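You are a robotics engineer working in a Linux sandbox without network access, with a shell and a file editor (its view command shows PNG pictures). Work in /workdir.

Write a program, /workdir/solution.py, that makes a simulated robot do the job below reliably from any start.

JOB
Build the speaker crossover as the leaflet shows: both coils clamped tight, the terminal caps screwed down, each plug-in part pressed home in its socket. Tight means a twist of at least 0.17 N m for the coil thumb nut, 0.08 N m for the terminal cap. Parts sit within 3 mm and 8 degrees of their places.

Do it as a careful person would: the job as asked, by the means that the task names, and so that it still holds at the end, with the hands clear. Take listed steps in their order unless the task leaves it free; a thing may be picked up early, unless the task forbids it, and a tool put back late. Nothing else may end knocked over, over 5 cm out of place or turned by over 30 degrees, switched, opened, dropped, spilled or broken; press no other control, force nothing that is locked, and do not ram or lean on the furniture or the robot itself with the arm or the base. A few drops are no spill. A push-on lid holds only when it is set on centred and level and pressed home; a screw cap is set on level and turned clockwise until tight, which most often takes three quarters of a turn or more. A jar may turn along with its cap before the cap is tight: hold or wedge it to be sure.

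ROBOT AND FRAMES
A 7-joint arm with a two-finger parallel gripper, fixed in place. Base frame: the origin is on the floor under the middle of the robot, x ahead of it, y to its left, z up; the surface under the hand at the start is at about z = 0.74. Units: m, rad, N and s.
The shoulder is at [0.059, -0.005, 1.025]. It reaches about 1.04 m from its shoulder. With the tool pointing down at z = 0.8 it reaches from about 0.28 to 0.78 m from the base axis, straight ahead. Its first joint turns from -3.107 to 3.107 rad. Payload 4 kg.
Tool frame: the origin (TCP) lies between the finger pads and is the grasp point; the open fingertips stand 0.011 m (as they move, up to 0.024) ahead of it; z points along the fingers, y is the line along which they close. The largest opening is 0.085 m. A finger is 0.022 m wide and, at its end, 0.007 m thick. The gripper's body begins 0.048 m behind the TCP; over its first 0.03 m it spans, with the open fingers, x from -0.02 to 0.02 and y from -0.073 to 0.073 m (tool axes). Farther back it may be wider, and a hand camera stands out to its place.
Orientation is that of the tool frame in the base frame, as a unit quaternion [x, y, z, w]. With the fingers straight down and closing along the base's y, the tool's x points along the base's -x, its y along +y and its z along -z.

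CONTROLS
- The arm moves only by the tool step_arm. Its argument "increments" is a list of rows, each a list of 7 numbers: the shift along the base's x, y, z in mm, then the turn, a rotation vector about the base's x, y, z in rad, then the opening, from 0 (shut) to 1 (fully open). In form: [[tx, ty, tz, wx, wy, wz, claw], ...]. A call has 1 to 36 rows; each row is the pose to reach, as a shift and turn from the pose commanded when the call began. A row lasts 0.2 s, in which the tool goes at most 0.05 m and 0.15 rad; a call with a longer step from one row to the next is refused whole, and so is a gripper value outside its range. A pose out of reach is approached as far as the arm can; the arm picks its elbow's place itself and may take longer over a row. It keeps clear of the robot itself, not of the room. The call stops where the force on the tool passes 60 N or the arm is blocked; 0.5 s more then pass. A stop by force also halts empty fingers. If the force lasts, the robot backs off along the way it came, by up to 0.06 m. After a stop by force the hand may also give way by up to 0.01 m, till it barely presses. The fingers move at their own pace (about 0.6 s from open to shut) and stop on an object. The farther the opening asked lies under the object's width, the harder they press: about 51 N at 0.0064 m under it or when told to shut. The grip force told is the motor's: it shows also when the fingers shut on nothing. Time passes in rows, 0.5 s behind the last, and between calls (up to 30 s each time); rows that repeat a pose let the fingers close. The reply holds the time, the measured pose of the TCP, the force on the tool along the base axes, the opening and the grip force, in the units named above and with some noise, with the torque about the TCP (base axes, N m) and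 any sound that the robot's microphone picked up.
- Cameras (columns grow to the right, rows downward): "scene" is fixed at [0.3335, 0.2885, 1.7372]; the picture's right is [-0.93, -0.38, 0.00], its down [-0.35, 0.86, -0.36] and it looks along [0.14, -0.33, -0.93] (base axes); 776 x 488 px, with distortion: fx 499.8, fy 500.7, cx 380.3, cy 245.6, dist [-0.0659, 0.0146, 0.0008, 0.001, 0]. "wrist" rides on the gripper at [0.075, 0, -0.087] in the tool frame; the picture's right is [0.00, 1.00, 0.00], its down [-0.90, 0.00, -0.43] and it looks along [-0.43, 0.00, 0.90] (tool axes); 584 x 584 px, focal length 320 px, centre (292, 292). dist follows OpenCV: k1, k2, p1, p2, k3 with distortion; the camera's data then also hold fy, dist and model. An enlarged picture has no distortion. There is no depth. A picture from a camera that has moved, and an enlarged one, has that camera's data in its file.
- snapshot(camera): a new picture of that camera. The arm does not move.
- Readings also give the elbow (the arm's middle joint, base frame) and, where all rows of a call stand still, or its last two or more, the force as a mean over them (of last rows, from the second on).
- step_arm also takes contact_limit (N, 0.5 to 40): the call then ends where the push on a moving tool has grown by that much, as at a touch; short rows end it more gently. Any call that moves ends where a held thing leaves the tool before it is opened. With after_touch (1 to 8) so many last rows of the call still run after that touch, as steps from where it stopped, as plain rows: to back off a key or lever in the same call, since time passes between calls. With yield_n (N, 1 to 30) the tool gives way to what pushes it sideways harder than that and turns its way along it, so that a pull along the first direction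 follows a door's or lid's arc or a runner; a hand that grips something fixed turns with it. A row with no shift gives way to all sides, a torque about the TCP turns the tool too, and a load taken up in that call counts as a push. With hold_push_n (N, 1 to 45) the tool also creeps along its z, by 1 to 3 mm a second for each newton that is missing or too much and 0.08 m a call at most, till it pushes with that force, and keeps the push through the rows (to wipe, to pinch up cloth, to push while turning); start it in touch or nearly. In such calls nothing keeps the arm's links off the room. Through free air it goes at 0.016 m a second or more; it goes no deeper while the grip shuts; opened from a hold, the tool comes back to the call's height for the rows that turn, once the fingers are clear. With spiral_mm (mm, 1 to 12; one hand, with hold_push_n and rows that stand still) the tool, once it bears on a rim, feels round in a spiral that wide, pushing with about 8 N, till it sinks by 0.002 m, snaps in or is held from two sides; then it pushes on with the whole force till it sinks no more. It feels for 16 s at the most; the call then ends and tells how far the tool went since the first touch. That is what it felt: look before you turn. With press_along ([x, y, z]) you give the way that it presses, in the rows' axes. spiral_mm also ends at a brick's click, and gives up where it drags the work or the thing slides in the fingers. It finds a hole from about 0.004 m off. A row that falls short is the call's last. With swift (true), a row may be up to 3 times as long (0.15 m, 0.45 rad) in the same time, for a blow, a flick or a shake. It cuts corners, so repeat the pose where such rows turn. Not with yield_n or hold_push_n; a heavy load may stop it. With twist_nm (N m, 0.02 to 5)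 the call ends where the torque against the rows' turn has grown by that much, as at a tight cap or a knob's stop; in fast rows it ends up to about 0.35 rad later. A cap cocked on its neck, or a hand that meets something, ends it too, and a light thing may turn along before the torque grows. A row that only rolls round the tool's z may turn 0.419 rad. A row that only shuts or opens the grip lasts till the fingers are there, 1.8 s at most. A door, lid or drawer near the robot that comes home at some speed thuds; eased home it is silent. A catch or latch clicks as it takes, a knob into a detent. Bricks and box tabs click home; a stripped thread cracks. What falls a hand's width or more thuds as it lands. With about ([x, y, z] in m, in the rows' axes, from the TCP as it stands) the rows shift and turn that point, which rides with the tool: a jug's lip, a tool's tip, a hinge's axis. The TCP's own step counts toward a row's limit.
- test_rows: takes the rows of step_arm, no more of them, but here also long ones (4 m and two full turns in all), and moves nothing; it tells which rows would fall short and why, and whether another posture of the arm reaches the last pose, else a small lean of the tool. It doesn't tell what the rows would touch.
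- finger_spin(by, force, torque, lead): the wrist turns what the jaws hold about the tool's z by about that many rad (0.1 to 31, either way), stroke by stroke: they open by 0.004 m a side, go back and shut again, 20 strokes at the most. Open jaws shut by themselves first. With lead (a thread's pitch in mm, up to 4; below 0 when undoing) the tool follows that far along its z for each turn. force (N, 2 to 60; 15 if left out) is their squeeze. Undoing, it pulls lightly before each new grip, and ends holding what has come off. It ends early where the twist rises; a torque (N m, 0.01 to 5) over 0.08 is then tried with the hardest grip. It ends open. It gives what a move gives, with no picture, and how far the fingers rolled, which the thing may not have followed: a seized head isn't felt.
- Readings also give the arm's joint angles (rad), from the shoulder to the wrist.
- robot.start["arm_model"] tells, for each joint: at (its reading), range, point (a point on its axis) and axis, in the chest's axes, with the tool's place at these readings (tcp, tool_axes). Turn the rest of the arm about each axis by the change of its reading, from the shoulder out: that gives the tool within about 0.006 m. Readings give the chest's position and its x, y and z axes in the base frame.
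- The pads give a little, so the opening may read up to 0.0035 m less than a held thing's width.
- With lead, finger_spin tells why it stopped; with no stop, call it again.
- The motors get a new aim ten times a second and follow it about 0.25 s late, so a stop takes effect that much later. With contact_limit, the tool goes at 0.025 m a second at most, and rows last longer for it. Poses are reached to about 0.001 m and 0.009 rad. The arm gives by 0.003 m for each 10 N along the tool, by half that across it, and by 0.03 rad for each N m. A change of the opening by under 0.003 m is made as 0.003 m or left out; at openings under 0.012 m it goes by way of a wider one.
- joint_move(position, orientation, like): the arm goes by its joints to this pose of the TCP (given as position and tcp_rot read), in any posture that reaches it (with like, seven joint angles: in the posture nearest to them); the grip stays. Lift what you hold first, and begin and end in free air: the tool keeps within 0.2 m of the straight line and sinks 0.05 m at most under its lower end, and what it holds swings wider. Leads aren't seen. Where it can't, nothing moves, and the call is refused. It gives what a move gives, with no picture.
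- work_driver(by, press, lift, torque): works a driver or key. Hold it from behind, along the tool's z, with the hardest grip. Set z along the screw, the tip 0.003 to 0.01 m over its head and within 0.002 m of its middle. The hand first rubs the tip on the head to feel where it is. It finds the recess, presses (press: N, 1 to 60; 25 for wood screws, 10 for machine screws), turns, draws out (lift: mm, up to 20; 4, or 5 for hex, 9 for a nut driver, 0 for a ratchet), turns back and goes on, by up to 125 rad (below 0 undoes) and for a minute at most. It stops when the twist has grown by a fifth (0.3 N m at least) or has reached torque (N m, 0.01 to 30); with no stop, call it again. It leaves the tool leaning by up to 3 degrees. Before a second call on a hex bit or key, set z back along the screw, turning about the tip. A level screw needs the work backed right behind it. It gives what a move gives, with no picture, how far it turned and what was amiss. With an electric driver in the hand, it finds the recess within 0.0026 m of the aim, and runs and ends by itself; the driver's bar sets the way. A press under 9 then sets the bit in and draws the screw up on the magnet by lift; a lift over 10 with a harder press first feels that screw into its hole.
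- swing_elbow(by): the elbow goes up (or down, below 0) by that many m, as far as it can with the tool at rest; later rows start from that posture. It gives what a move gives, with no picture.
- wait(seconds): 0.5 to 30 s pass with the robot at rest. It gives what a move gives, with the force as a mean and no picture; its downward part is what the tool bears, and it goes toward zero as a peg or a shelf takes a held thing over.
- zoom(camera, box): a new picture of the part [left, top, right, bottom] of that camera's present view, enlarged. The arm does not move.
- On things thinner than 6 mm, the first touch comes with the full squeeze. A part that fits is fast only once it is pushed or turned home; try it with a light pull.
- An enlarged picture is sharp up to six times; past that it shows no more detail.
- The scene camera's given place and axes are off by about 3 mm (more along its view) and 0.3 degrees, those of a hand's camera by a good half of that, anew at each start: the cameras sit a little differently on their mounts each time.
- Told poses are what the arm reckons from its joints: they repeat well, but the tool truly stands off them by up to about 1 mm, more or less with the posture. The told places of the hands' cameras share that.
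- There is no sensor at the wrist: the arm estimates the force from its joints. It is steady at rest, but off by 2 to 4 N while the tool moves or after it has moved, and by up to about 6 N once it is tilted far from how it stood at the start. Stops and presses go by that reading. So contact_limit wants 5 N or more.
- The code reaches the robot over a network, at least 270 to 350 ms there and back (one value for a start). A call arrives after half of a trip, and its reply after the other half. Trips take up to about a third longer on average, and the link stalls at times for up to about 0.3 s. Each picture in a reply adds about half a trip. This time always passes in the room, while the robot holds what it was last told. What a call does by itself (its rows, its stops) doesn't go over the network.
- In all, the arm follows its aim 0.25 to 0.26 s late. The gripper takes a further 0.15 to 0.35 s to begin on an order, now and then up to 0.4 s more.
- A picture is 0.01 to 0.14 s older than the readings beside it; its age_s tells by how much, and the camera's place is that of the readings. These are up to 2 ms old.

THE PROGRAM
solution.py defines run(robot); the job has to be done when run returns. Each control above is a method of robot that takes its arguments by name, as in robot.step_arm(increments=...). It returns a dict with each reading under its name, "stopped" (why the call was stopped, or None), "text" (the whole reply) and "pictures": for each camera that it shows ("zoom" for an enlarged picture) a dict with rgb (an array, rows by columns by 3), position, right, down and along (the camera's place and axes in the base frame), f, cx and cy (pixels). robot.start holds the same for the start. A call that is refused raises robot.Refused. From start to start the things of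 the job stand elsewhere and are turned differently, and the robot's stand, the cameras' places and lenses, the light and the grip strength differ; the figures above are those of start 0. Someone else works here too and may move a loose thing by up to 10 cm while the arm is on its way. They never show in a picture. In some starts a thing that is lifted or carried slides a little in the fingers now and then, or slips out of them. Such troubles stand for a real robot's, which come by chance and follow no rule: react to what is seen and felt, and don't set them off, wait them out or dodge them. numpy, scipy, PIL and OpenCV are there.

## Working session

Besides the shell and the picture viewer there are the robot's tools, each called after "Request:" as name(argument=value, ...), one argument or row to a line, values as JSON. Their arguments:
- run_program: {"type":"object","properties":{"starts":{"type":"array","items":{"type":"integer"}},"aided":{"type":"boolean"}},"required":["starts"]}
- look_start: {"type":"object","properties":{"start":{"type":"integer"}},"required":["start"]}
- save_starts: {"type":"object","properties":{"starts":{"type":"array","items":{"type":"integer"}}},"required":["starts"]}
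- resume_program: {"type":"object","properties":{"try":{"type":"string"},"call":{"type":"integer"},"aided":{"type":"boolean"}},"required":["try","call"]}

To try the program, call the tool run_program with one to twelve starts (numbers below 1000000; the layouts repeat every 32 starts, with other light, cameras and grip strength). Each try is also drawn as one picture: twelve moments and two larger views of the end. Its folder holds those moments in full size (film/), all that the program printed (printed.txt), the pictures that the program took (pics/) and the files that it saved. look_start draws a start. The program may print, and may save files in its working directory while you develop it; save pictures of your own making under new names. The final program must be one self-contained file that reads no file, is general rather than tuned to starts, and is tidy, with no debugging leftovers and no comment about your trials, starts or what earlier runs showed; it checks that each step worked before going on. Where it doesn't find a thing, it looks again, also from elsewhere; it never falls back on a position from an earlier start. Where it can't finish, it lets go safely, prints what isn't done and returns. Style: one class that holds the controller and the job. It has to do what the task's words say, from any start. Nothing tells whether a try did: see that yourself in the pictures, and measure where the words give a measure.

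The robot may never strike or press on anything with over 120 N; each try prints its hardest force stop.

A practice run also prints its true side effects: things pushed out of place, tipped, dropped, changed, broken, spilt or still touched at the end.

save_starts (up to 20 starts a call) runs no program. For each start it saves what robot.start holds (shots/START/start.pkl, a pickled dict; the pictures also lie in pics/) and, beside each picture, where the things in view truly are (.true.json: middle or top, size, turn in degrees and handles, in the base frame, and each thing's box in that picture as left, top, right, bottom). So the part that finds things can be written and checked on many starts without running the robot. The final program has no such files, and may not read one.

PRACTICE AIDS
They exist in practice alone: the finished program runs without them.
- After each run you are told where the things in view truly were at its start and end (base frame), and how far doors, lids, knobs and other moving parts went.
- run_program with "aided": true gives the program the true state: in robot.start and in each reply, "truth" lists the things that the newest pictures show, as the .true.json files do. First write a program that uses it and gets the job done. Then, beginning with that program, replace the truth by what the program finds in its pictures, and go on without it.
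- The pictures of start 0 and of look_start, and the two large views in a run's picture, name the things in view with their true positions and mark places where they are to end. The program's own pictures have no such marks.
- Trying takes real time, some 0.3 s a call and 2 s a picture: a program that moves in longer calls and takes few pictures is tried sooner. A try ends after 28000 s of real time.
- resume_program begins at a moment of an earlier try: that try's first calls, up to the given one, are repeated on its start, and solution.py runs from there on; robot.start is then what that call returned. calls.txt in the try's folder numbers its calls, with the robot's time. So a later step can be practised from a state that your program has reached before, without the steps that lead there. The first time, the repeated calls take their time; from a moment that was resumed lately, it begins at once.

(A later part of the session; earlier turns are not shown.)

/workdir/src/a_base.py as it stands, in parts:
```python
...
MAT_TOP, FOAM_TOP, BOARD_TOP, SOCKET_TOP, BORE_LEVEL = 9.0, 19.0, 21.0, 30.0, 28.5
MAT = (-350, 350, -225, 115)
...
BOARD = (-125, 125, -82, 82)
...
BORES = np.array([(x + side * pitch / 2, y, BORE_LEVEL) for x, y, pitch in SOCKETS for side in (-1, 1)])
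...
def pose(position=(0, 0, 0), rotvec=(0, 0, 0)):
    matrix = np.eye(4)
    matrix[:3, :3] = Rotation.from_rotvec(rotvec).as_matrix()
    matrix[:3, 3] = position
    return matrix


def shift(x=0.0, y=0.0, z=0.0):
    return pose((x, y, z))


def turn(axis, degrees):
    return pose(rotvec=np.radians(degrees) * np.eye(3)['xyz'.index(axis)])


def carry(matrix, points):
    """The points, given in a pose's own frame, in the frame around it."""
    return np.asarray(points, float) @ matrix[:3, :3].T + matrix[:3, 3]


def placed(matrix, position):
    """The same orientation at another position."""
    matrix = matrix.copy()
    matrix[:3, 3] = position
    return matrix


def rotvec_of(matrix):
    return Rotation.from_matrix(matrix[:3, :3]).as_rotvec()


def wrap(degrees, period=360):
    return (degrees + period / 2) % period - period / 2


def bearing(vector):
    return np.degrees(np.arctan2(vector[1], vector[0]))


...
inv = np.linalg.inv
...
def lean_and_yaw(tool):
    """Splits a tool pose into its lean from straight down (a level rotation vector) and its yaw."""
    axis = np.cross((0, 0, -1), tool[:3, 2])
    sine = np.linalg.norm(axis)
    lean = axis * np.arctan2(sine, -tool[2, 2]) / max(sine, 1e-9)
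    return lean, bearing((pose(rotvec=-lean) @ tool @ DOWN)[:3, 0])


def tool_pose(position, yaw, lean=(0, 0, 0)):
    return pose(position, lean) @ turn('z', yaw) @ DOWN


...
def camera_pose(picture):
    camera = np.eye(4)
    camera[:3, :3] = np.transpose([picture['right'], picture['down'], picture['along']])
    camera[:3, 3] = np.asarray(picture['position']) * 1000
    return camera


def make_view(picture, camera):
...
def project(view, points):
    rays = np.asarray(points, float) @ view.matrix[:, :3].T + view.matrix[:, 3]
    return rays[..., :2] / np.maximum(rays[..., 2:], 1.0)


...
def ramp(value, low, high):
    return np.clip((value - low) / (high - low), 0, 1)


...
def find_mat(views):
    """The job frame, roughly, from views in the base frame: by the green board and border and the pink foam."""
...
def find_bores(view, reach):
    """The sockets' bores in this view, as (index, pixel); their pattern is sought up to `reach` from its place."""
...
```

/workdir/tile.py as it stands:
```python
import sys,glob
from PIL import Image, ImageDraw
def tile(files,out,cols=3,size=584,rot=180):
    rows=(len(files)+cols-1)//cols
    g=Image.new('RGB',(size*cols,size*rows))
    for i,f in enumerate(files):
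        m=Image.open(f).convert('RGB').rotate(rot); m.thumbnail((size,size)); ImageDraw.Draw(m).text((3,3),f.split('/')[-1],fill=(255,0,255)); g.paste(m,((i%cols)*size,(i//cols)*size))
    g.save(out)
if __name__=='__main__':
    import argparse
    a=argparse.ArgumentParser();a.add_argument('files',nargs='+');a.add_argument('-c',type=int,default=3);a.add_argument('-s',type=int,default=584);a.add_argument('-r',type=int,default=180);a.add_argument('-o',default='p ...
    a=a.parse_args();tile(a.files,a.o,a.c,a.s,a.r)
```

```bash
cd /workdir && cat > src/c_plan.py <<'E'


# ---------------------------------------------------------------- room for the hand

Solid = namedtuple('Solid', 'pose half rounding')


def block(rectangle, top):
    left, right, front, back = rectangle
    return Solid(shift((left + right) / 2, (front + back) / 2, top - 100), ((right - left) / 2, (back - front) / 2, 100), 0)


def pillar(x, y, radius, top):
    return Solid(shift(x, y, top - 100), (radius, radius, 100), radius)


def distance(solid, points):
    """How far the points lie outside the solid; below 0 inside it."""
    local = np.abs(carry(inv(solid.pose), points)) - solid.half
    x, y, z = local[..., 0] + solid.rounding, local[..., 1] + solid.rounding, local[..., 2]
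    side = np.hypot(np.maximum(x, 0), np.maximum(y, 0)) + np.minimum(np.maximum(x, y), 0) - solid.rounding
    return np.hypot(np.maximum(side, 0), np.maximum(z, 0)) + np.minimum(np.maximum(side, z), 0)


def finger_tip(width):
    """How far the fingertips stand ahead of the TCP at this opening."""
    return np.sqrt(57.1 ** 2 - (width / 2 - 4.9) ** 2) - 32.5


def hand_points(width):
    """Balls (x, y, z, radius) in the tool frame that outline the hand; the bulky pieces have a margin."""
    tip, pad = finger_tip(width), width / 2
    half = [(x, pad + y, tip, 0) for x in (-11, -5.5, 0, 5.5, 11) for y in (0, 7)]
    half += [(x, pad + y, tip - z, 0) for x in (-11, 11) for y in (0, 7) for z in (6, 13, 22, 36)]
    half += [(x, pad + 13, tip - z, 0) for x in (-7.5, 0, 7.5) for z in (6, 14, 24)]
    half += [(x, pad + y, tip - z, 2) for x in (-10, 10) for y, z in ((17, 36), (27, 42), (35, 48))]
    half += [(x, y, -48, 2) for x in (-20, 20) for y in (0, 25, 50, min(pad + 40, 73))]
    half += [(87, 13, -83, 3), (101, 13, -108, 3), (65, 13, -92, 3), (-53, 14, -82, 2), (-53, 14, -122, 2),
             (-36, 14, -82, 2), (85, 48, -145, 4), (85, 48, -170, 4), (85, 0, -158, 8), (35, 48, -158, 8)]
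    axis = [(0, 0, -z, radius) for z, radius in ((115, 42), (150, 50), (200, 52), (255, 55), (310, 62))]
    return np.array(half + [(x, -y, z, radius) for x, y, z, radius in half] + axis, float)


def clearance(tools, width, solids):
    """For each tool pose, the least gap between the hand and the solids."""
    tools, balls = np.asarray(tools), hand_points(width)
    points = np.einsum('nij,pj->npi', tools[:, :3, :3], balls[:, :3]) + tools[:, None, :3, 3]
    return np.min([(distance(solid, points) - balls[:, 3]).min(1) for solid in solids], 0)


def arm_strain(tool, shoulder):
    """How awkward a pose is for the arm with its elbow up: 0 is easy, over 1 is out of reach."""
    upper_arm, forearm, hand = 420.8, 314.3, 309.5
    span = tool[:3, 3] - hand * tool[:3, 2] - shoulder
    length = np.linalg.norm(span)
    stretch = max((length - 660) / 58, (300 - length) / 50, 0)
    if stretch > 1:
        return stretch
    ahead = span / length
    up = np.array([0, 0, 1]) - ahead * ahead[2]
    along = (upper_arm ** 2 - forearm ** 2 + length ** 2) / (2 * length)
    elbow = ahead * along + up / np.linalg.norm(up) * np.sqrt(upper_arm ** 2 - along ** 2)
    bend = np.degrees(np.arccos(np.clip((span - elbow) @ tool[:3, 2] / forearm, -1, 1)))
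    return max(stretch, (bend - 98) / 15)


def between(start, goal, stride, extra_turn=0):
    """Poses in small steps up to the goal; the yaw goes the short way round, plus the extra turn."""
    (lean, yaw), (last_lean, last_yaw) = lean_and_yaw(start), lean_and_yaw(goal)
    swing, way = wrap(last_yaw - yaw) + extra_turn, goal[:3, 3] - start[:3, 3]
    angle = np.hypot(np.radians(swing), np.linalg.norm(last_lean - lean))
    angle += 0.3 * min(abs(np.radians(swing)), np.linalg.norm(last_lean - lean))
    count = int(max(np.linalg.norm(way) / stride, angle / 0.14)) + 1
    return [tool_pose(start[:3, 3] + way * share, yaw + swing * share, lean + (last_lean - lean) * share)
            for share in np.arange(1, count + 1) / count]
E
cat > src/d_arm.py <<'E'


class Trouble(Exception):
    """A step did not work out."""


class Crossover:
    """The controller and the job."""

    def __init__(self, robot):
        self.robot = robot
        self.reading = robot.start
        self.width = 85.0
        self.frame = np.eye(4)
        self.mount = inv(self.hand) @ camera_pose(robot.start['pictures']['wrist'])
        self.mount_error = np.eye(4)
        self.fixed = [block((-900, 900, -900, 900), 0), block(MAT, MAT_TOP), block(BOARD, BOARD_TOP)]
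        self.leaflet = Solid(shift(0, 160, 0) @ turn('x', -15) @ shift(0, 50, 135), (280, 50, 135), 0)

    # ------------------------------------------------------------ moving

    @property
    def hand(self):
        """The measured pose of the tool."""
        rotvec = Rotation.from_quat(self.reading['tcp_rot']).as_rotvec()
        return inv(self.frame) @ pose(np.array(self.reading['position']) * 1000, rotvec)

    @property
    def shoulder(self):
        return carry(inv(self.frame), (60, 0, 1025))

    def solids(self, without=None):
        return self.fixed + [self.leaflet]

    def rows(self, start, path):
        """The rows that lead from the start through the poses of the path."""
        axes, rows, last = self.frame[:3, :3], [], np.zeros(3)
        for tool in path:
            rotvec = rotvec_of(tool @ inv(start))
            other_way = rotvec * (1 - 2 * np.pi / max(np.linalg.norm(rotvec), 1e-9))
            last = min(rotvec, other_way, key=lambda option: np.linalg.norm(option - last))
            rows.append([*map(float, axes @ (tool - start)[:3, 3]), *map(float, axes @ last), self.width / 85])
        return rows

    def follow(self, path, **options):
        """Runs a path of small steps; tells why it was stopped, if it was."""
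        start = self.hand
        while path:
            rows = self.rows(start, path[:36])
            count = next((index for index, row in enumerate(rows) if np.linalg.norm(row[3:6]) > 3), len(rows))
            self.reading = self.robot.step_arm(increments=rows[:count], **options)
            if self.reading['stopped']:
                return self.reading['stopped']
            start, path = path[count - 1], path[count:]
        return None

    def move(self, goal, stride=40, **options):
        return self.follow(between(self.hand, goal, stride), **options)

    def in_reach(self, path):
        picks = np.unique(np.linspace(0, len(path) - 1, 36).round().astype(int))
        rows = self.rows(self.hand, path)
        try:
            return 'would fall short' not in self.robot.test_rows(increments=[rows[index] for index in picks])
        except self.robot.Refused:
            return False

    def wrist_roll(self, tool):
        """The last joint's angle in this pose, roughly, in degrees; its stops lie near 180 either way."""
        return wrap(lean_and_yaw(tool)[1] - bearing(tool[:3, 3] - 309.5 * tool[:3, 2] - self.shoulder) - 180)

    def routes(self, goal, level):
        """Paths to the goal by way of a safe level, the likeliest first."""
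        start = self.hand
        joints = np.degrees(self.reading['joint angles'])
        roll = joints[6] - joints[4] * np.cos(np.radians(joints[5]))
        roll += wrap(self.wrist_roll(start) - roll)
        rolled = roll + wrap(lean_and_yaw(goal)[1] - lean_and_yaw(start)[1])
        rolled += wrap(self.wrist_roll(goal) - rolled)
        extra_turns = sorted((0, -360, 360), key=lambda extra: abs(rolled + extra) + 0.07 * abs(extra))[:2]
        first, last = (placed(tool, (*tool[:2, 3], max(tool[2, 3], level))) for tool in (start, goal))
        middle = np.array([*(self.shoulder[:2] + (0, 480)), level + 40])
        for extra in extra_turns:
            yield between(start, first, 40) + between(first, last, 45, extra) + between(last, goal, 40)
            before, after = (tool_pose(middle, lean_and_yaw(tool)[1]) for tool in (start, goal))
            yield (between(start, first, 40) + between(first, before, 45) + between(before, after, 45, extra)
                   + between(after, last, 45) + between(last, goal, 40))

    def travel(self, goal, level=105, then=()):
        """Goes to a pose in free air, on a route from whose end the poses `then` are in reach too."""
        onward = [step for before, after in zip([goal, *then], then) for step in between(before, after, 40)]
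        for fresh_posture in (False, True):
            if fresh_posture:
                self.unwind(goal)
            for path in self.routes(goal, level):
                gaps = clearance([self.hand] + path, self.width, [self.leaflet])
                if gaps.min() > min(gaps[0], gaps[-1], 12) - 2 and self.in_reach(path + onward):
                    if self.follow(path):
                        raise Trouble('the arm was stopped on its way')
                    return
        raise Trouble('no route for the arm')

    def unwind(self, goal):
        """Takes the plain posture, high over the table, with the wrist rolled for this goal."""
        self.move(shift(z=max(170 - self.hand[2, 3], 0)) @ self.hand)
        roll = np.clip(self.wrist_roll(goal), -140, 140)
        tool = self.frame @ tool_pose((*(self.shoulder[:2] + (0, 450)), 220), roll + 270)
        like = [np.radians(bearing(self.frame[:3, 1])), 0.3, 0, 1.6, 0, 1.25, np.radians(roll)]
        try:
            self.reading = self.robot.joint_move(position=(tool[:3, 3] / 1000).tolist(), like=[*map(float, like)],
                                                 orientation=Rotation.from_matrix(tool[:3, :3]).as_quat().tolist())
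        except self.robot.Refused as refusal:
            raise Trouble('the arm cannot change its posture') from refusal

    def effort(self, tool):
        """A cost for choosing between poses: awkwardness, lean, and the turn that it takes to get there."""
        roll = self.wrist_roll(tool)
        return (arm_strain(tool, self.shoulder) + np.linalg.norm(lean_and_yaw(tool)[0])
                + abs(roll - self.wrist_roll(self.hand)) / 200 + 0.5 * ramp(abs(roll), 150, 180))

    # ------------------------------------------------------------ looking

    def view_of(self, picture):
        return make_view(picture, inv(self.frame) @ camera_pose(picture) @ self.mount_error)

    def crop(self, tool, point, radius):
        """The square of the hand camera's picture that holds a ball round the point, or None if it is behind."""
        lens = self.robot.start['pictures']['wrist']
        x, y, depth = carry(inv(tool @ self.mount), point)
        if depth < 30:
            return None
        column, row = lens['cx'] + lens['f'] * x / depth, lens['cy'] + lens['f'] * y / depth
        half = max(lens['f'] * radius * np.linalg.norm((x, y, depth)) / depth ** 2, 48)
        return np.array([column - half, row - half, column + half, row + half])

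    def take_picture(self, point, radius):
        box = np.clip(self.crop(self.hand, point, radius), 0, 584).round().astype(int)
        return self.robot.zoom(camera='wrist', box=box.tolist())['pictures']['zoom']

    def look(self, point, radius, offset, rolls=None):
        """A picture of the ball round the point, taken from about that offset, with no finger in the way."""
        point = np.asarray(point, float)
        outward = np.append((point - self.shoulder)[:2], 0)
        outward /= np.linalg.norm(outward)
        yaws = [bearing(outward) + 180 + roll for roll in rolls or range(-165, 166, 30)]
        yaws += [] if rolls else [lean_and_yaw(self.hand)[1]]
        options = []
        for back in (0, -40, 40, 80, 120, 170, 220):
            for lean in np.radians([0, 12, 24, 36, -12]):
                for yaw in yaws:
                    tool = tool_pose((0, 0, 0), yaw, lean * np.cross(outward, (0, 0, 1)))
                    tool[:3, 3] = point + offset - back * outward - carry(tool, self.mount[:3, 3])
                    box = self.crop(tool, point, radius)
                    if box is not None and arm_strain(tool, self.shoulder) < 0.9:
                        cut = max(-box[:2].min(), box[2] - 584, box[3] - 345, 0)
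                        options.append((self.effort(tool) + abs(back) / 50 + cut / 15, tool))
        options = [tool for _, tool in sorted(options, key=lambda option: option[0])[:60]]
        if options:
            for tool, gap in zip(options, clearance(options, 85, self.solids())):
                if gap > 12:
                    self.width = 85.0
                    self.travel(tool, level=90)
                    return self.take_picture(point, radius)
        raise Trouble('no place to look from')

    def locate_board(self):
        """Finds the job frame with both cameras, moving the arm aside if it hides too much."""
        pictures, home = list(self.robot.start['pictures'].values()), self.hand
        for angle in (40, -40, 0, None):
            score, frame = find_mat([make_view(picture, camera_pose(picture)) for picture in pictures])
            if score > 0.4:
                self.frame = frame
                return
            if angle is not None:
                self.move(turn('z', angle - bearing(home[:3, 3])) @ home)
                pictures += [self.robot.snapshot(camera=name)['pictures'][name] for name in ('scene', 'wrist')]
        raise Trouble('the board was not found')

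    def calibrate(self):
        """Fits the board's pose and the hand camera's true mount to the sockets' bores, seen from several sides."""
        rough, seen = self.frame, []

        def apply(values):
            self.frame = rough @ pose(values[:3], (0, 0, values[3] / 100))
            self.mount_error = pose(values[4:7], values[7:] / 300)

        def residuals(values):
            apply(values)
            errors = [values / (30, 30, 0.7, 5, 2, 2, 2, 1.2, 1.2, 1.2) * 0.4]
            for picture, indices, pixels in seen:
                view = self.view_of(picture)
                scale = np.linalg.norm(BORES[indices] - view.eye, axis=1, keepdims=True) / picture['f']
                errors.append(((project(view, BORES[indices]) - pixels) * scale).ravel())
            return np.concatenate(errors)

        values = np.zeros(10)
        rolls = [-150, -60, 30, 120, 150, -20, -110, 75]
        sign = -1 if self.wrist_roll(self.hand) > 0 else 1
        for count, roll in enumerate(rolls):
            middle = np.array([0 if count == 0 else 45 * (-1) ** count, -38, BORE_LEVEL])
            height = 230 if count == 0 else 160
            picture = self.look(middle, 0.47 * height, (0, 0, height), rolls=[sign * roll])
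            bores = find_bores(self.view_of(picture), 12 if len(seen) else 30)
            if bores:
                seen.append((picture, [index for index, _ in bores], np.array([pixel for _, pixel in bores])))
                fit = least_squares(residuals, values, loss='soft_l1', f_scale=0.3)
                values = fit.x
                apply(values)
                print('cal', count, len(bores), values.round(2), np.median(np.abs(fit.fun[10:])).round(2), np.abs(fit.fun[10:]).max().round(2))  #DEV
                if len(seen) >= 4 and np.median(np.abs(fit.fun[10:])) < 0.4:
                    return
        raise Trouble('the sockets were not found')
E
cat > dev_collect.py <<'E'


def run(robot):
    import pickle, time
    np.set_printoptions(suppress=True, linewidth=200)
    job = Crossover(robot)
    things = {}
    zoom = robot.zoom
    def note(r):
        for t in r.get('truth', []):
            things[t['name'] + str(t['centre'])] = t
    def z(**k):
        r = zoom(**k); note(r); return r
    job.robot = SimpleNamespace(start=robot.start, Refused=robot.Refused, zoom=z, **{n: getattr(robot, n) for n in ('step_arm', 'test_rows', 'joint_move', 'snapshot')})
    note(robot.start)
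    job.locate_board()
    job.calibrate()
    def pack(p):
        p = dict(p); p['rgb'] = cv2.imencode('.png', p['rgb'])[1]; return p
    out = dict(frame=job.frame, err=job.mount_error, survey=[], close=[])
    sign = 1
    for y in (-180, -20, 140):
        for x in (-300, -100, 100, 300)[::sign]:
            try: out['survey'].append(pack(job.look((x, y, 10), 140, (0, -20, 310))))
            except Trouble as e: print('survey', x, y, e)
        sign = -sign
    parts = [t for t in things.values() if max(t['size']) < 0.06 and max(t['size']) > 0.015 and any(n in t['name'] for n in ('coil', 'cap', 'resistor', 'relay', 'fuse'))]
    P = lambda t: carry(inv(job.frame), np.array(t['centre']) * 1000)
    done = []
    while parts:
        t = min(parts, key=lambda t: np.linalg.norm((P(t) - job.hand[:3, 3])[:2])); parts.remove(t)
        if any(np.linalg.norm(P(t) - d) < 6 for d in done): continue
        done.append(P(t))
        pics = []
        for side in (-1, 1):
            try: pics.append(pack(job.look(P(t) + np.random.uniform(-3, 3, 3), max(t['size']) * 600 + 18, (side * 60, -15, 165))))
            except Trouble as e: print('close', t['name'], P(t).round(), e)
        out['close'].append((t, pics))
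    out['things'] = things
    print(len(done), 'parts', job.reading['time'], np.round(job.reading['joint angles'], 2))
    pickle.dump(out, open('data.pkl', 'wb'))
E
cat src/a_base.py src/c_plan.py src/d_arm.py dev_collect.py > solution.py && python -c "import solution"
```

```text
(no output)
```

Request:
run_program(
  starts=[0],
  aided=true,
)

```text
start 0: the program crashed; ended at 63 s after 48 calls; force stops 0; side effects: none; picture: runs/014_start0/film.png
truly, at the start (base frame, m): large copper coil middle [0.635, 0.247, 0.762], turned 157.0 degrees; coil clamp disc middle [0.572, 0.323, 0.753], turned 9.0 degrees; small copper coil middle [0.701, 0.129, 0.757], turned 11.0 degrees; coil clamp disc middle [0.365, 0.123, 0.753], turned -20.0 degrees; coil thumb nut middle [0.422, 0.158, 0.755], turned 3.0 degrees; coil thumb nut middle [0.432, 0.276, 0.755], turned 4.0 degrees; terminal cap middle [0.395, -0.113, 0.758], turned -135.0 degrees; terminal cap middle [0.543, 0.217, 0.758], turned 73.0 degrees; bass capacitor middle [0.703, -0.096, 0.753], turned -16.0 degrees; midrange capacitor middle [0.66, -0.217, 0.749], turned 9.0 degrees; film capacitor middle [0.604, -0.188, 0.756], turned -99.0 degrees; cement resistor middle [0.389, -0.367, 0.745], turned -118.0 degrees; cement resistor middle [0.316, -0.161, 0.754], turned 3.0 degrees; speaker relay middle [0.338, -0.28, 0.758], turned -121.0 degrees; speaker fuse middle [0.483, -0.324, 0.754], turned 65.0 degrees; grey job board middle [0.5, 0.0, 0.749], turned -98.0 degrees
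truly, at the end (base frame, m): large copper coil middle [0.635, 0.247, 0.762], turned 157.0 degrees; coil clamp disc middle [0.572, 0.323, 0.753], turned 9.0 degrees; small copper coil middle [0.701, 0.129, 0.757], turned 11.0 degrees; coil clamp disc middle [0.365, 0.123, 0.753], turned -20.0 degrees; coil thumb nut middle [0.422, 0.158, 0.755], turned 3.0 degrees; coil thumb nut middle [0.432, 0.276, 0.755], turned 4.0 degrees; terminal cap middle [0.395, -0.113, 0.758], turned -135.0 degrees; terminal cap middle [0.543, 0.217, 0.758], turned 73.0 degrees; bass capacitor middle [0.703, -0.096, 0.753], turned -16.0 degrees; midrange capacitor middle [0.66, -0.217, 0.749], turned 9.0 degrees; film capacitor middle [0.604, -0.188, 0.756], turned -99.0 degrees; cement resistor middle [0.389, -0.367, 0.745], turned -118.0 degrees; cement resistor middle [0.316, -0.161, 0.754], turned 3.0 degrees; speaker relay middle [0.338, -0.28, 0.758], turned -121.0 degrees; speaker fuse middle [0.483, -0.324, 0.754], turned 65.0 degrees; green signal lead middle [0.576, -0.473, 0.742]
cal 0 13 [-5.28  4.57 -0.02  0.1  -0.01  0.05 -0.17 -0.15  0.1   0.05] 0.04 0.12
cal 1 6 [-2.92  3.68 -0.06  0.09 -1.18 -1.79 -0.98 -0.   -0.08 -0.03] 0.04 0.13
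cal 2 10 [-2.78  3.95  0.63  0.14 -1.44 -2.4  -1.94 -1.28 -0.04 -0.32] 0.05 0.21
cal 3 7 [-2.75  3.85  1.04  0.17 -1.39 -2.03 -2.24 -0.9  -0.04 -0.41] 0.05 0.21
Traceback (most recent call last):
  File "solution.py", line 511, in run
    parts = [t for t in things.values() if max(t['size']) < 0.06 and max(t['size']) > 0.015 and any(n in t['name'] for n in ('coil', 'cap', 'resistor', 'relay', 'fuse'))]
                                               ~^^^^^^^^
KeyError: 'size'
```

```bash
cd /workdir && sed -i "s/parts = \[t for t in things.values() if max/parts = [t for t in things.values() if 'size' in t and max/" dev_collect.py && cat src/a_base.py src/c_plan.py src/d_arm.py dev_collect.py > solution.py && python tile.py $(ls runs/014_start0/pics/*zoom*.png | head -16) -c 4 -s 420 -r 0; cut -c1-150 runs/014_start0/calls.txt | head -30
```

```text
1 1.1 s test_rows
2 3.9 s step_arm
3 4.3 s zoom
4 5.2 s test_rows
5 9.1 s step_arm
6 9.4 s zoom
7 10.1 s test_rows
8 13.4 s step_arm
9 13.7 s zoom
10 14.4 s test_rows
11 18.5 s step_arm
12 18.9 s zoom
13 19.7 s test_rows
14 22.7 s step_arm
15 23.1 s zoom
16 23.8 s test_rows
17 26.3 s step_arm
18 26.6 s zoom
19 27.4 s test_rows
20 32.0 s step_arm
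21 32.4 s zoom
22 33.1 s test_rows
23 35.3 s step_arm
24 35.7 s zoom
25 36.4 s test_rows
26 38.5 s step_arm
27 38.9 s zoom
28 39.6 s test_rows
29 41.9 s step_arm
30 42.2 s zoom
```

View /workdir/pics/a.png

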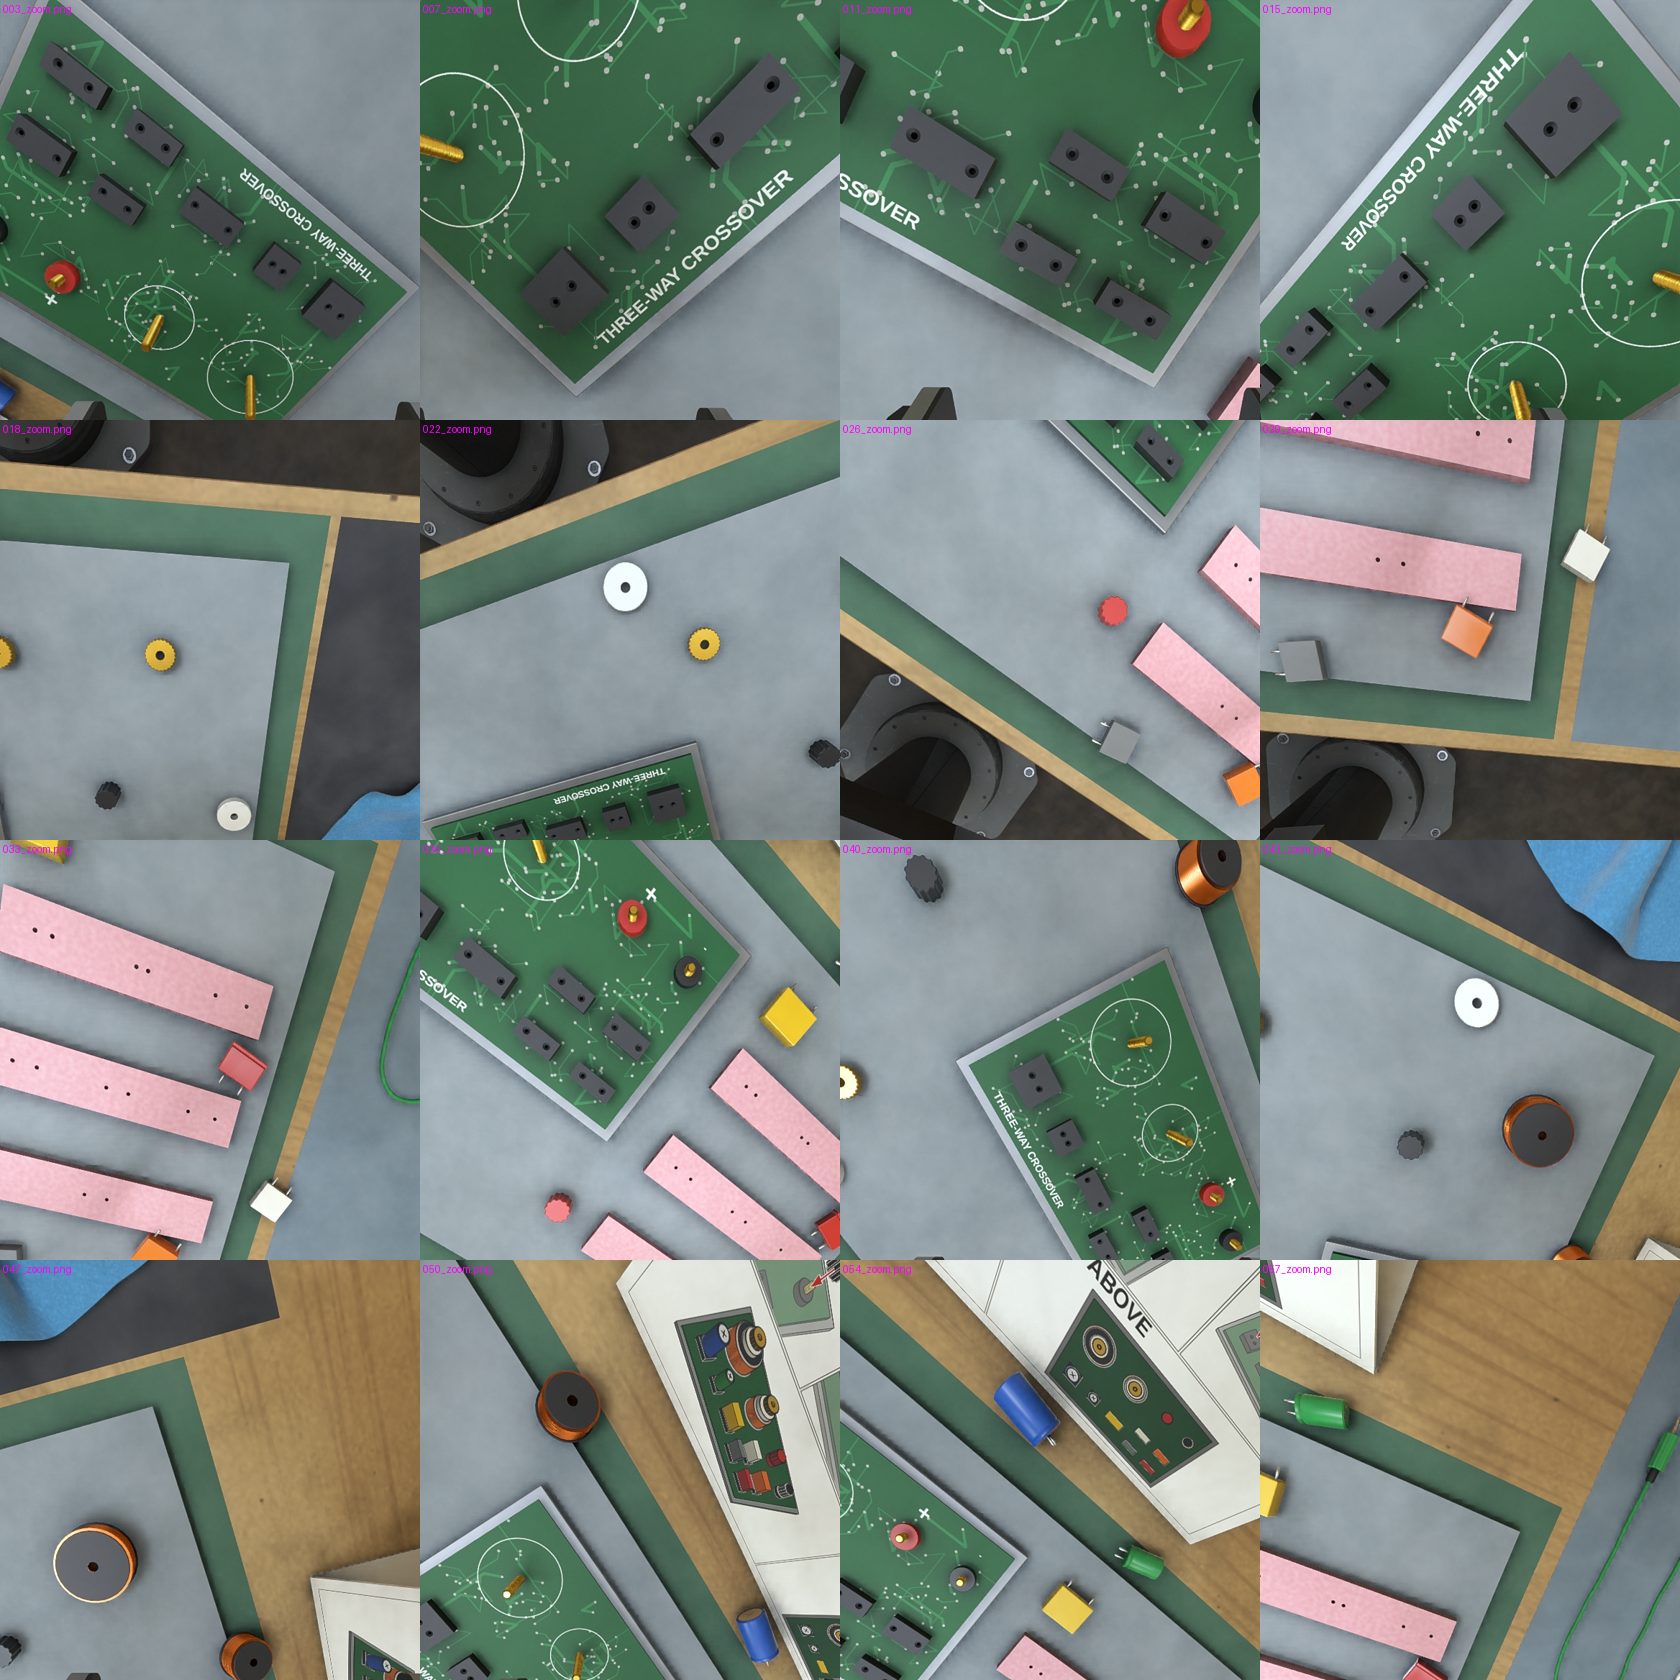

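Request:
run_program(
  starts=[0,3,8,9,11,13],
  aided=true,
)

```text
start 0: the program ran to its end; ended at 171 s after 138 calls; force stops 0; side effects: none; picture: runs/015_start0/film.png
truly, at the start (base frame, m): large copper coil middle [0.635, 0.247, 0.762], turned 157.0 degrees; coil clamp disc middle [0.572, 0.323, 0.753], turned 9.0 degrees; small copper coil middle [0.701, 0.129, 0.757], turned 11.0 degrees; coil clamp disc middle [0.365, 0.123, 0.753], turned -20.0 degrees; coil thumb nut middle [0.422, 0.158, 0.755], turned 3.0 degrees; coil thumb nut middle [0.432, 0.276, 0.755], turned 4.0 degrees; terminal cap middle [0.395, -0.113, 0.758], turned -135.0 degrees; terminal cap middle [0.543, 0.217, 0.758], turned 73.0 degrees; bass capacitor middle [0.703, -0.096, 0.753], turned -16.0 degrees; midrange capacitor middle [0.66, -0.217, 0.749], turned 9.0 degrees; film capacitor middle [0.604, -0.188, 0.756], turned -99.0 degrees; cement resistor middle [0.389, -0.367, 0.745], turned -118.0 degrees; cement resistor middle [0.316, -0.161, 0.754], turned 3.0 degrees; speaker relay middle [0.338, -0.28, 0.758], turned -121.0 degrees; speaker fuse middle [0.483, -0.324, 0.754], turned 65.0 degrees; grey job board middle [0.5, 0.0, 0.749], turned -98.0 degrees
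truly, at the end (base frame, m): large copper coil middle [0.635, 0.247, 0.762], turned 157.0 degrees; coil clamp disc middle [0.572, 0.323, 0.753], turned 9.0 degrees; small copper coil middle [0.701, 0.129, 0.757], turned 11.0 degrees; coil clamp disc middle [0.365, 0.123, 0.753], turned -20.0 degrees; coil thumb nut middle [0.422, 0.158, 0.755], turned 3.0 degrees; coil thumb nut middle [0.432, 0.276, 0.755], turned 4.0 degrees; terminal cap middle [0.395, -0.113, 0.758], turned -135.0 degrees; terminal cap middle [0.543, 0.217, 0.758], turned 73.0 degrees; bass capacitor middle [0.703, -0.096, 0.753], turned -16.0 degrees; midrange capacitor middle [0.66, -0.217, 0.749], turned 9.0 degrees; film capacitor middle [0.604, -0.188, 0.756], turned -99.0 degrees; cement resistor middle [0.389, -0.367, 0.745], turned -118.0 degrees; cement resistor middle [0.316, -0.161, 0.754], turned 3.0 degrees; speaker relay middle [0.338, -0.28, 0.758], turned -121.0 degrees; speaker fuse middle [0.483, -0.324, 0.754], turned 65.0 degrees; grey job board middle [0.5, 0.0, 0.749], turned -98.0 degrees
cal 0 14 [-5.25  4.57 -0.04  0.12 -0.01  0.11 -0.3  -0.12  0.04  0.02] 0.03 0.17
cal 1 5 [-2.89  3.62 -0.06  0.12 -1.06 -1.82 -1.07  0.02 -0.26 -0.11] 0.04 0.15
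cal 2 9 [-2.81  3.89  0.46  0.24 -1.36 -2.26 -1.8  -0.98 -0.09 -0.54] 0.05 0.21
cal 3 7 [-2.8   3.9   0.55  0.26 -1.2  -2.3  -1.81 -1.03 -0.27 -0.73] 0.05 0.18
15 parts 170.3 [ 0.11  0.61 -0.8   2.08  0.65  0.73 -1.48]

start 3: the program crashed; ended at 41 s after 26 calls; force stops 0; side effects: none; picture: runs/015_start3/film.png
truly, at the start (base frame, m): large copper coil middle [0.682, 0.38, 0.762], turned -120.0 degrees; coil clamp disc middle [0.501, 0.451, 0.753], turned 90.0 degrees; small copper coil middle [0.769, 0.347, 0.755], turned -37.0 degrees; coil clamp disc middle [0.391, 0.367, 0.744], turned 120.0 degrees; coil thumb nut middle [0.587, 0.364, 0.755], turned -85.0 degrees; coil thumb nut middle [0.441, 0.459, 0.755], turned -173.0 degrees; terminal cap middle [0.501, 0.249, 0.758], turned 178.0 degrees; terminal cap middle [0.459, 0.273, 0.758], turned 70.0 degrees; bass capacitor middle [0.759, 0.017, 0.753], turned -131.0 degrees; midrange capacitor middle [0.663, -0.068, 0.758], turned -1.0 degrees; film capacitor middle [0.678, -0.129, 0.756], turned 169.0 degrees; cement resistor middle [0.449, -0.104, 0.767], turned 63.0 degrees; cement resistor middle [0.452, -0.18, 0.754], turned 168.0 degrees; speaker relay middle [0.383, 0.054, 0.755], turned 82.0 degrees; speaker fuse middle [0.439, 0.147, 0.754], turned 122.0 degrees; grey job board middle [0.551, 0.13, 0.749], turned -97.0 degrees
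truly, at the end (base frame, m): large copper coil middle [0.682, 0.38, 0.762], turned -120.0 degrees; coil clamp disc middle [0.501, 0.451, 0.753], turned 90.0 degrees; small copper coil middle [0.769, 0.347, 0.755], turned -37.0 degrees; coil clamp disc middle [0.391, 0.367, 0.744], turned 120.0 degrees; coil thumb nut middle [0.587, 0.364, 0.755], turned -85.0 degrees; terminal cap middle [0.501, 0.249, 0.758], turned 178.0 degrees; terminal cap middle [0.459, 0.273, 0.758], turned 70.0 degrees; bass capacitor middle [0.759, 0.017, 0.753], turned -131.0 degrees; midrange capacitor middle [0.663, -0.068, 0.758], turned -1.0 degrees; film capacitor middle [0.678, -0.129, 0.756], turned 169.0 degrees; cement resistor middle [0.449, -0.104, 0.767], turned 63.0 degrees; cement resistor middle [0.452, -0.18, 0.754], turned 168.0 degrees; speaker relay middle [0.383, 0.054, 0.755], turned 82.0 degrees; speaker fuse middle [0.439, 0.147, 0.754], turned 122.0 degrees; crossover board middle [0.605, 0.123, 0.777], turned -97.0 degrees; grey job board middle [0.551, 0.13, 0.749], turned -97.0 degrees
cal 0 10 [11.02 10.22 -0.18 -3.86  0.03  0.59 -2.34 -0.05 -0.38 -0.24] 0.43 2.52
cal 1 8 [10.46  8.84 -0.16 -4.25  0.47 -0.13 -3.03  0.76 -0.4  -0.2 ] 0.42 2.68
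cal 2 7 [ 11.34  11.33   0.04  -8.56  10.37   0.64  -3.7   -0.96 -13.63  10.76] 0.72 3.86
cal 3 6 [ 11.49   9.76   9.23  -5.67  11.25   4.69 -12.37   0.47 -13.66   0.21] 0.72 4.84
cal 4 9 [ 9.17 10.57  1.43 -4.36  3.81  0.27 -5.02 -1.2  -2.81  0.78] 0.87 5.48
cal 5 9 [ 9.66 10.65  0.2  -4.55  3.43  0.26 -3.65 -0.5  -2.95  0.97] 0.91 6.15
cal 6 6 [ 9.09 10.73 -1.8  -4.22  1.16 -0.2  -0.72 -0.11  0.22  1.13] 0.83 6.69
Traceback (most recent call last):
  File "solution.py", line 501, in run
    job.calibrate()
    ~~~~~~~~~~~~~^^
  File "solution.py", line 484, in calibrate
    raise Trouble('the sockets were not found')
<run_path>.Trouble: the sockets were not found

start 8: the program crashed; ended at 41 s after 26 calls; force stops 0; side effects: none; picture: runs/015_start8/film.png
truly, at the start (base frame, m): large copper coil middle [0.677, 0.239, 0.762], turned -116.0 degrees; coil clamp disc middle [0.522, 0.333, 0.753], turned -117.0 degrees; small copper coil middle [0.741, 0.304, 0.756], turned 77.0 degrees; coil clamp disc middle [0.665, 0.375, 0.753], turned 166.0 degrees; coil thumb nut middle [0.403, 0.196, 0.755], turned -123.0 degrees; coil thumb nut middle [0.512, 0.276, 0.755], turned -136.0 degrees; terminal cap middle [0.423, 0.084, 0.758], turned -8.0 degrees; terminal cap middle [0.358, 0.161, 0.749], turned -99.0 degrees; bass capacitor middle [0.64, -0.261, 0.761], turned 32.0 degrees; midrange capacitor middle [0.664, -0.184, 0.758], turned 4.0 degrees; film capacitor middle [0.683, -0.251, 0.756], turned -69.0 degrees; cement resistor middle [0.438, -0.046, 0.754], turned 51.0 degrees; cement resistor middle [0.385, -0.036, 0.754], turned 55.0 degrees; speaker relay middle [0.394, 0.015, 0.755], turned 38.0 degrees; speaker fuse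 middle [0.469, -0.092, 0.754], turned 135.0 degrees; grey job board middle [0.542, 0.05, 0.749], turned -93.0 degrees
truly, at the end (base frame, m): large copper coil middle [0.677, 0.239, 0.762], turned -116.0 degrees; coil clamp disc middle [0.522, 0.333, 0.753], turned -117.0 degrees; small copper coil middle [0.741, 0.304, 0.756], turned 77.0 degrees; coil clamp disc middle [0.665, 0.375, 0.753], turned 166.0 degrees; coil thumb nut middle [0.403, 0.196, 0.755], turned -123.0 degrees; coil thumb nut middle [0.512, 0.276, 0.755], turned -136.0 degrees; terminal cap middle [0.423, 0.084, 0.758], turned -8.0 degrees; terminal cap middle [0.358, 0.161, 0.749], turned -99.0 degrees; bass capacitor middle [0.64, -0.261, 0.761], turned 32.0 degrees; midrange capacitor middle [0.664, -0.184, 0.758], turned 4.0 degrees; film capacitor middle [0.683, -0.251, 0.756], turned -69.0 degrees; cement resistor middle [0.438, -0.046, 0.754], turned 51.0 degrees; cement resistor middle [0.385, -0.036, 0.754], turned 55.0 degrees; speaker relay middle [0.394, 0.015, 0.755], turned 38.0 degrees; speaker fuse middle [0.469, -0.092, 0.754], turned 135.0 degrees; crossover board middle [0.597, 0.047, 0.777], turned -93.0 degrees
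cal 0 9 [-9.21 -6.82  0.03  4.3  -0.02 -0.08  0.27 -0.1  -0.21 -0.03] 0.59 2.73
cal 2 5 [-6.3  -2.61  0.07  3.05 -1.08  4.16  1.71 -0.46 -0.38 -0.04] 0.76 2.87
cal 4 5 [ -5.18  -0.58  -2.52   3.95   1.28  -7.55   1.53 -16.78  -2.8   -0.5 ] 0.8 4.83
cal 6 7 [ -5.27  -1.1   -0.03   6.9    2.59 -10.07  -3.83 -22.23  -2.19 -11.87] 0.62 4.43
Traceback (most recent call last):
  File "solution.py", line 501, in run
    job.calibrate()
    ~~~~~~~~~~~~~^^
  File "solution.py", line 484, in calibrate
    raise Trouble('the sockets were not found')
<run_path>.Trouble: the sockets were not found

start 9: the program ran to its end; ended at 168 s after 138 calls; force stops 0; side effects: none; picture: runs/015_start9/film.png
truly, at the start (base frame, m): large copper coil middle [0.796, 0.349, 0.762], turned 177.0 degrees; coil clamp disc middle [0.524, 0.257, 0.753], turned -86.0 degrees; small copper coil middle [0.735, 0.234, 0.76], turned 59.0 degrees; coil clamp disc middle [0.463, 0.187, 0.753], turned 173.0 degrees; coil thumb nut middle [0.79, 0.415, 0.75], turned -5.0 degrees; coil thumb nut middle [0.47, 0.027, 0.755], turned -87.0 degrees; terminal cap middle [0.634, 0.242, 0.758], turned 22.0 degrees; terminal cap middle [0.457, 0.304, 0.758], turned 86.0 degrees; bass capacitor middle [0.68, -0.114, 0.762], turned 59.0 degrees; midrange capacitor middle [0.555, -0.139, 0.758], turned 138.0 degrees; film capacitor middle [0.628, -0.229, 0.756], turned 118.0 degrees; cement resistor middle [0.475, 0.235, 0.754], turned -134.0 degrees; cement resistor middle [0.394, -0.143, 0.754], turned 159.0 degrees; speaker relay middle [0.398, -0.081, 0.755], turned -88.0 degrees; speaker fuse middle [0.49, -0.263, 0.749], turned -131.0 degrees; grey job board middle [0.581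, 0.094, 0.749], turned -102.0 degrees
truly, at the end (base frame, m): large copper coil middle [0.796, 0.349, 0.762], turned 177.0 degrees; coil clamp disc middle [0.524, 0.257, 0.753], turned -86.0 degrees; small copper coil middle [0.735, 0.234, 0.76], turned 59.0 degrees; coil clamp disc middle [0.463, 0.187, 0.753], turned 173.0 degrees; coil thumb nut middle [0.79, 0.415, 0.75], turned -5.0 degrees; coil thumb nut middle [0.47, 0.027, 0.755], turned -87.0 degrees; terminal cap middle [0.634, 0.242, 0.758], turned 22.0 degrees; terminal cap middle [0.457, 0.304, 0.758], turned 86.0 degrees; bass capacitor middle [0.68, -0.114, 0.762], turned 59.0 degrees; midrange capacitor middle [0.555, -0.139, 0.758], turned 138.0 degrees; film capacitor middle [0.628, -0.229, 0.756], turned 118.0 degrees; cement resistor middle [0.475, 0.235, 0.754], turned -134.0 degrees; cement resistor middle [0.394, -0.143, 0.754], turned 159.0 degrees; speaker relay middle [0.398, -0.081, 0.755], turned -88.0 degrees; speaker fuse middle [0.49, -0.263, 0.749], turned -131.0 degrees; green signal lead middle [0.625, -0.383, 0.742]
cal 0 14 [-4.47 -1.94 -0.15  0.36 -0.02  0.54 -1.43 -0.08  0.05  0.03] 0.03 0.11
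cal 1 7 [-3.12 -1.44 -0.15  0.33 -1.06  1.02 -1.28 -0.3  -0.21  0.02] 0.03 0.11
cal 2 9 [-3.05 -1.07 -0.08  0.07  0.18  0.92 -1.48 -0.83 -1.74  0.4 ] 0.08 0.88
cal 3 6 [-3.06 -1.06 -0.06  0.11  0.11  0.78 -1.47 -1.02 -1.61  0.29] 0.07 0.91
15 parts 167.2 [-0.44  0.61  0.31  1.84 -0.26  0.74  0.08]

start 11: the program ran to its end; ended at 170 s after 141 calls; force stops 0; side effects: none; picture: runs/015_start11/film.png
truly, at the start (base frame, m): large copper coil middle [0.6, 0.45, 0.76], turned 39.0 degrees; coil clamp disc middle [0.284, 0.15, 0.749], turned 145.0 degrees; small copper coil middle [0.462, 0.436, 0.76], turned -108.0 degrees; coil clamp disc middle [0.517, 0.511, 0.752], turned -142.0 degrees; coil thumb nut middle [0.413, 0.498, 0.75], turned 120.0 degrees; coil thumb nut middle [0.362, 0.242, 0.755], turned -110.0 degrees; terminal cap middle [0.244, 0.336, 0.749], turned -81.0 degrees; terminal cap middle [0.291, 0.246, 0.758], turned -123.0 degrees; bass capacitor middle [0.71, 0.096, 0.752], turned -178.0 degrees; midrange capacitor middle [0.659, 0.01, 0.758], turned 44.0 degrees; film capacitor middle [0.685, -0.132, 0.756], turned -164.0 degrees; cement resistor middle [0.398, 0.197, 0.754], turned -167.0 degrees; cement resistor middle [0.45, -0.04, 0.754], turned -105.0 degrees; speaker relay middle [0.536, -0.231, 0.746], turned 174.0 degrees; speaker fuse middle [0.639, -0.213, 0.745], turned -81.0 degrees; green signal lead middle [0.685, -0.283, 0.742]
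truly, at the end (base frame, m): large copper coil middle [0.6, 0.45, 0.76], turned 39.0 degrees; coil clamp disc middle [0.284, 0.15, 0.749], turned 145.0 degrees; small copper coil middle [0.462, 0.436, 0.76], turned -108.0 degrees; coil clamp disc middle [0.517, 0.511, 0.752], turned -142.0 degrees; coil thumb nut middle [0.413, 0.498, 0.75], turned 120.0 degrees; coil thumb nut middle [0.362, 0.242, 0.755], turned -110.0 degrees; terminal cap middle [0.244, 0.336, 0.749], turned -81.0 degrees; terminal cap middle [0.291, 0.246, 0.758], turned -123.0 degrees; bass capacitor middle [0.71, 0.096, 0.752], turned -178.0 degrees; midrange capacitor middle [0.659, 0.01, 0.758], turned 44.0 degrees; film capacitor middle [0.685, -0.132, 0.756], turned -164.0 degrees; cement resistor middle [0.398, 0.197, 0.754], turned -167.0 degrees; cement resistor middle [0.45, -0.04, 0.754], turned -105.0 degrees; speaker relay middle [0.536, -0.231, 0.746], turned 174.0 degrees; speaker fuse middle [0.639, -0.213, 0.745], turned -81.0 degrees; green signal lead middle [0.685, -0.283, 0.742]
cal 0 13 [ 0.53 -2.6   0.19  0.01 -0.01 -0.68  2.95  0.26 -0.27 -0.12] 0.06 0.11
cal 2 5 [ 1.13 -2.12  0.2   0.01 -0.66 -0.69  2.88  0.21 -0.38 -0.16] 0.06 0.13
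cal 3 8 [ 1.12 -2.21  0.59  0.13 -0.6  -0.46  2.37  0.33 -0.27 -0.43] 0.05 0.18
cal 4 8 [ 1.05 -2.22  0.46  0.26 -0.62 -0.59  2.53  0.29 -0.14 -0.78] 0.05 0.15
15 parts 169.6 [-0.71  1.02 -0.91  1.29  0.8   1.2  -0.72]

start 13: the program ran to its end; ended at 175 s after 138 calls; force stops 0; side effects: none; picture: runs/015_start13/film.png
truly, at the start (base frame, m): large copper coil middle [0.591, 0.372, 0.762], turned -93.0 degrees; coil clamp disc middle [0.541, 0.517, 0.751], turned -17.0 degrees; small copper coil middle [0.48, 0.337, 0.76], turned -27.0 degrees; coil clamp disc middle [0.324, 0.338, 0.753], turned -44.0 degrees; coil thumb nut middle [0.339, 0.218, 0.755], turned 156.0 degrees; coil thumb nut middle [0.361, 0.062, 0.755], turned -36.0 degrees; terminal cap middle [0.408, 0.512, 0.749], turned -177.0 degrees; terminal cap middle [0.301, 0.282, 0.758], turned 37.0 degrees; bass capacitor middle [0.637, -0.088, 0.762], turned -47.0 degrees; midrange capacitor middle [0.622, -0.019, 0.758], turned 34.0 degrees; film capacitor middle [0.68, -0.034, 0.755], turned 60.0 degrees; cement resistor middle [0.404, 0.033, 0.754], turned 9.0 degrees; cement resistor middle [0.363, -0.156, 0.754], turned 37.0 degrees; speaker relay middle [0.374, -0.032, 0.755], turned 161.0 degrees; speaker fuse middle [0.45, -0.053, 0.754], turned 117.0 degrees; grey job board middle [0.473, 0.148, 0.749], turned -81.0 degrees
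truly, at the end (base frame, m): large copper coil middle [0.591, 0.372, 0.762], turned -93.0 degrees; coil clamp disc middle [0.541, 0.517, 0.751], turned -17.0 degrees; small copper coil middle [0.48, 0.337, 0.76], turned -27.0 degrees; coil clamp disc middle [0.324, 0.338, 0.753], turned -44.0 degrees; coil thumb nut middle [0.339, 0.218, 0.755], turned 156.0 degrees; coil thumb nut middle [0.361, 0.062, 0.755], turned -36.0 degrees; terminal cap middle [0.408, 0.512, 0.749], turned -177.0 degrees; terminal cap middle [0.301, 0.282, 0.758], turned 37.0 degrees; bass capacitor middle [0.637, -0.088, 0.762], turned -47.0 degrees; midrange capacitor middle [0.622, -0.019, 0.758], turned 34.0 degrees; film capacitor middle [0.68, -0.034, 0.755], turned 60.0 degrees; cement resistor middle [0.404, 0.033, 0.754], turned 9.0 degrees; cement resistor middle [0.363, -0.156, 0.754], turned 37.0 degrees; speaker relay middle [0.374, -0.032, 0.755], turned 161.0 degrees; speaker fuse middle [0.45, -0.053, 0.754], turned 117.0 degrees; polishing cloth middle [0.473, 0.694, 0.754], its own corners [[0.419, 0.802, 0.741], [0.474, 0.726, 0.741], [0.617, 0.617, 0.741], [0.408, 0.635, 0.741]], 35% lying open
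cal 0 13 [ 5.99  5.38 -0.08 -0.75  0.02  0.24 -0.61  0.01  0.14  0.05] 0.02 0.07
cal 1 8 [ 4.94  6.37 -0.06 -0.76  1.07  0.8  -0.29  0.08  0.44  0.1 ] 0.03 0.1
cal 2 11 [ 4.85  6.33  0.02 -0.9   0.89  0.63 -0.45 -0.07  0.69  0.54] 0.03 0.1
cal 3 5 [ 4.8   6.23  0.39 -0.67  0.87  0.87 -0.78  0.07  0.82 -0.16] 0.04 0.2
15 parts 174.5 [ 1.36  0.78  0.59  1.58 -0.51  0.94 -0.42]
```

```bash
ls /workdir/runs | tail -7
```

```text
014_start0
015_start0
015_start11
015_start13
015_start3
015_start8
015_start9
```

```bash
cd /workdir && python tile.py $(for s in 0 3 8 9 11 13; do ls runs/015_start$s/pics/*zoom*.png | head -1; done) -c 3 -s 560 -r 0
```

```text
(no output)
```

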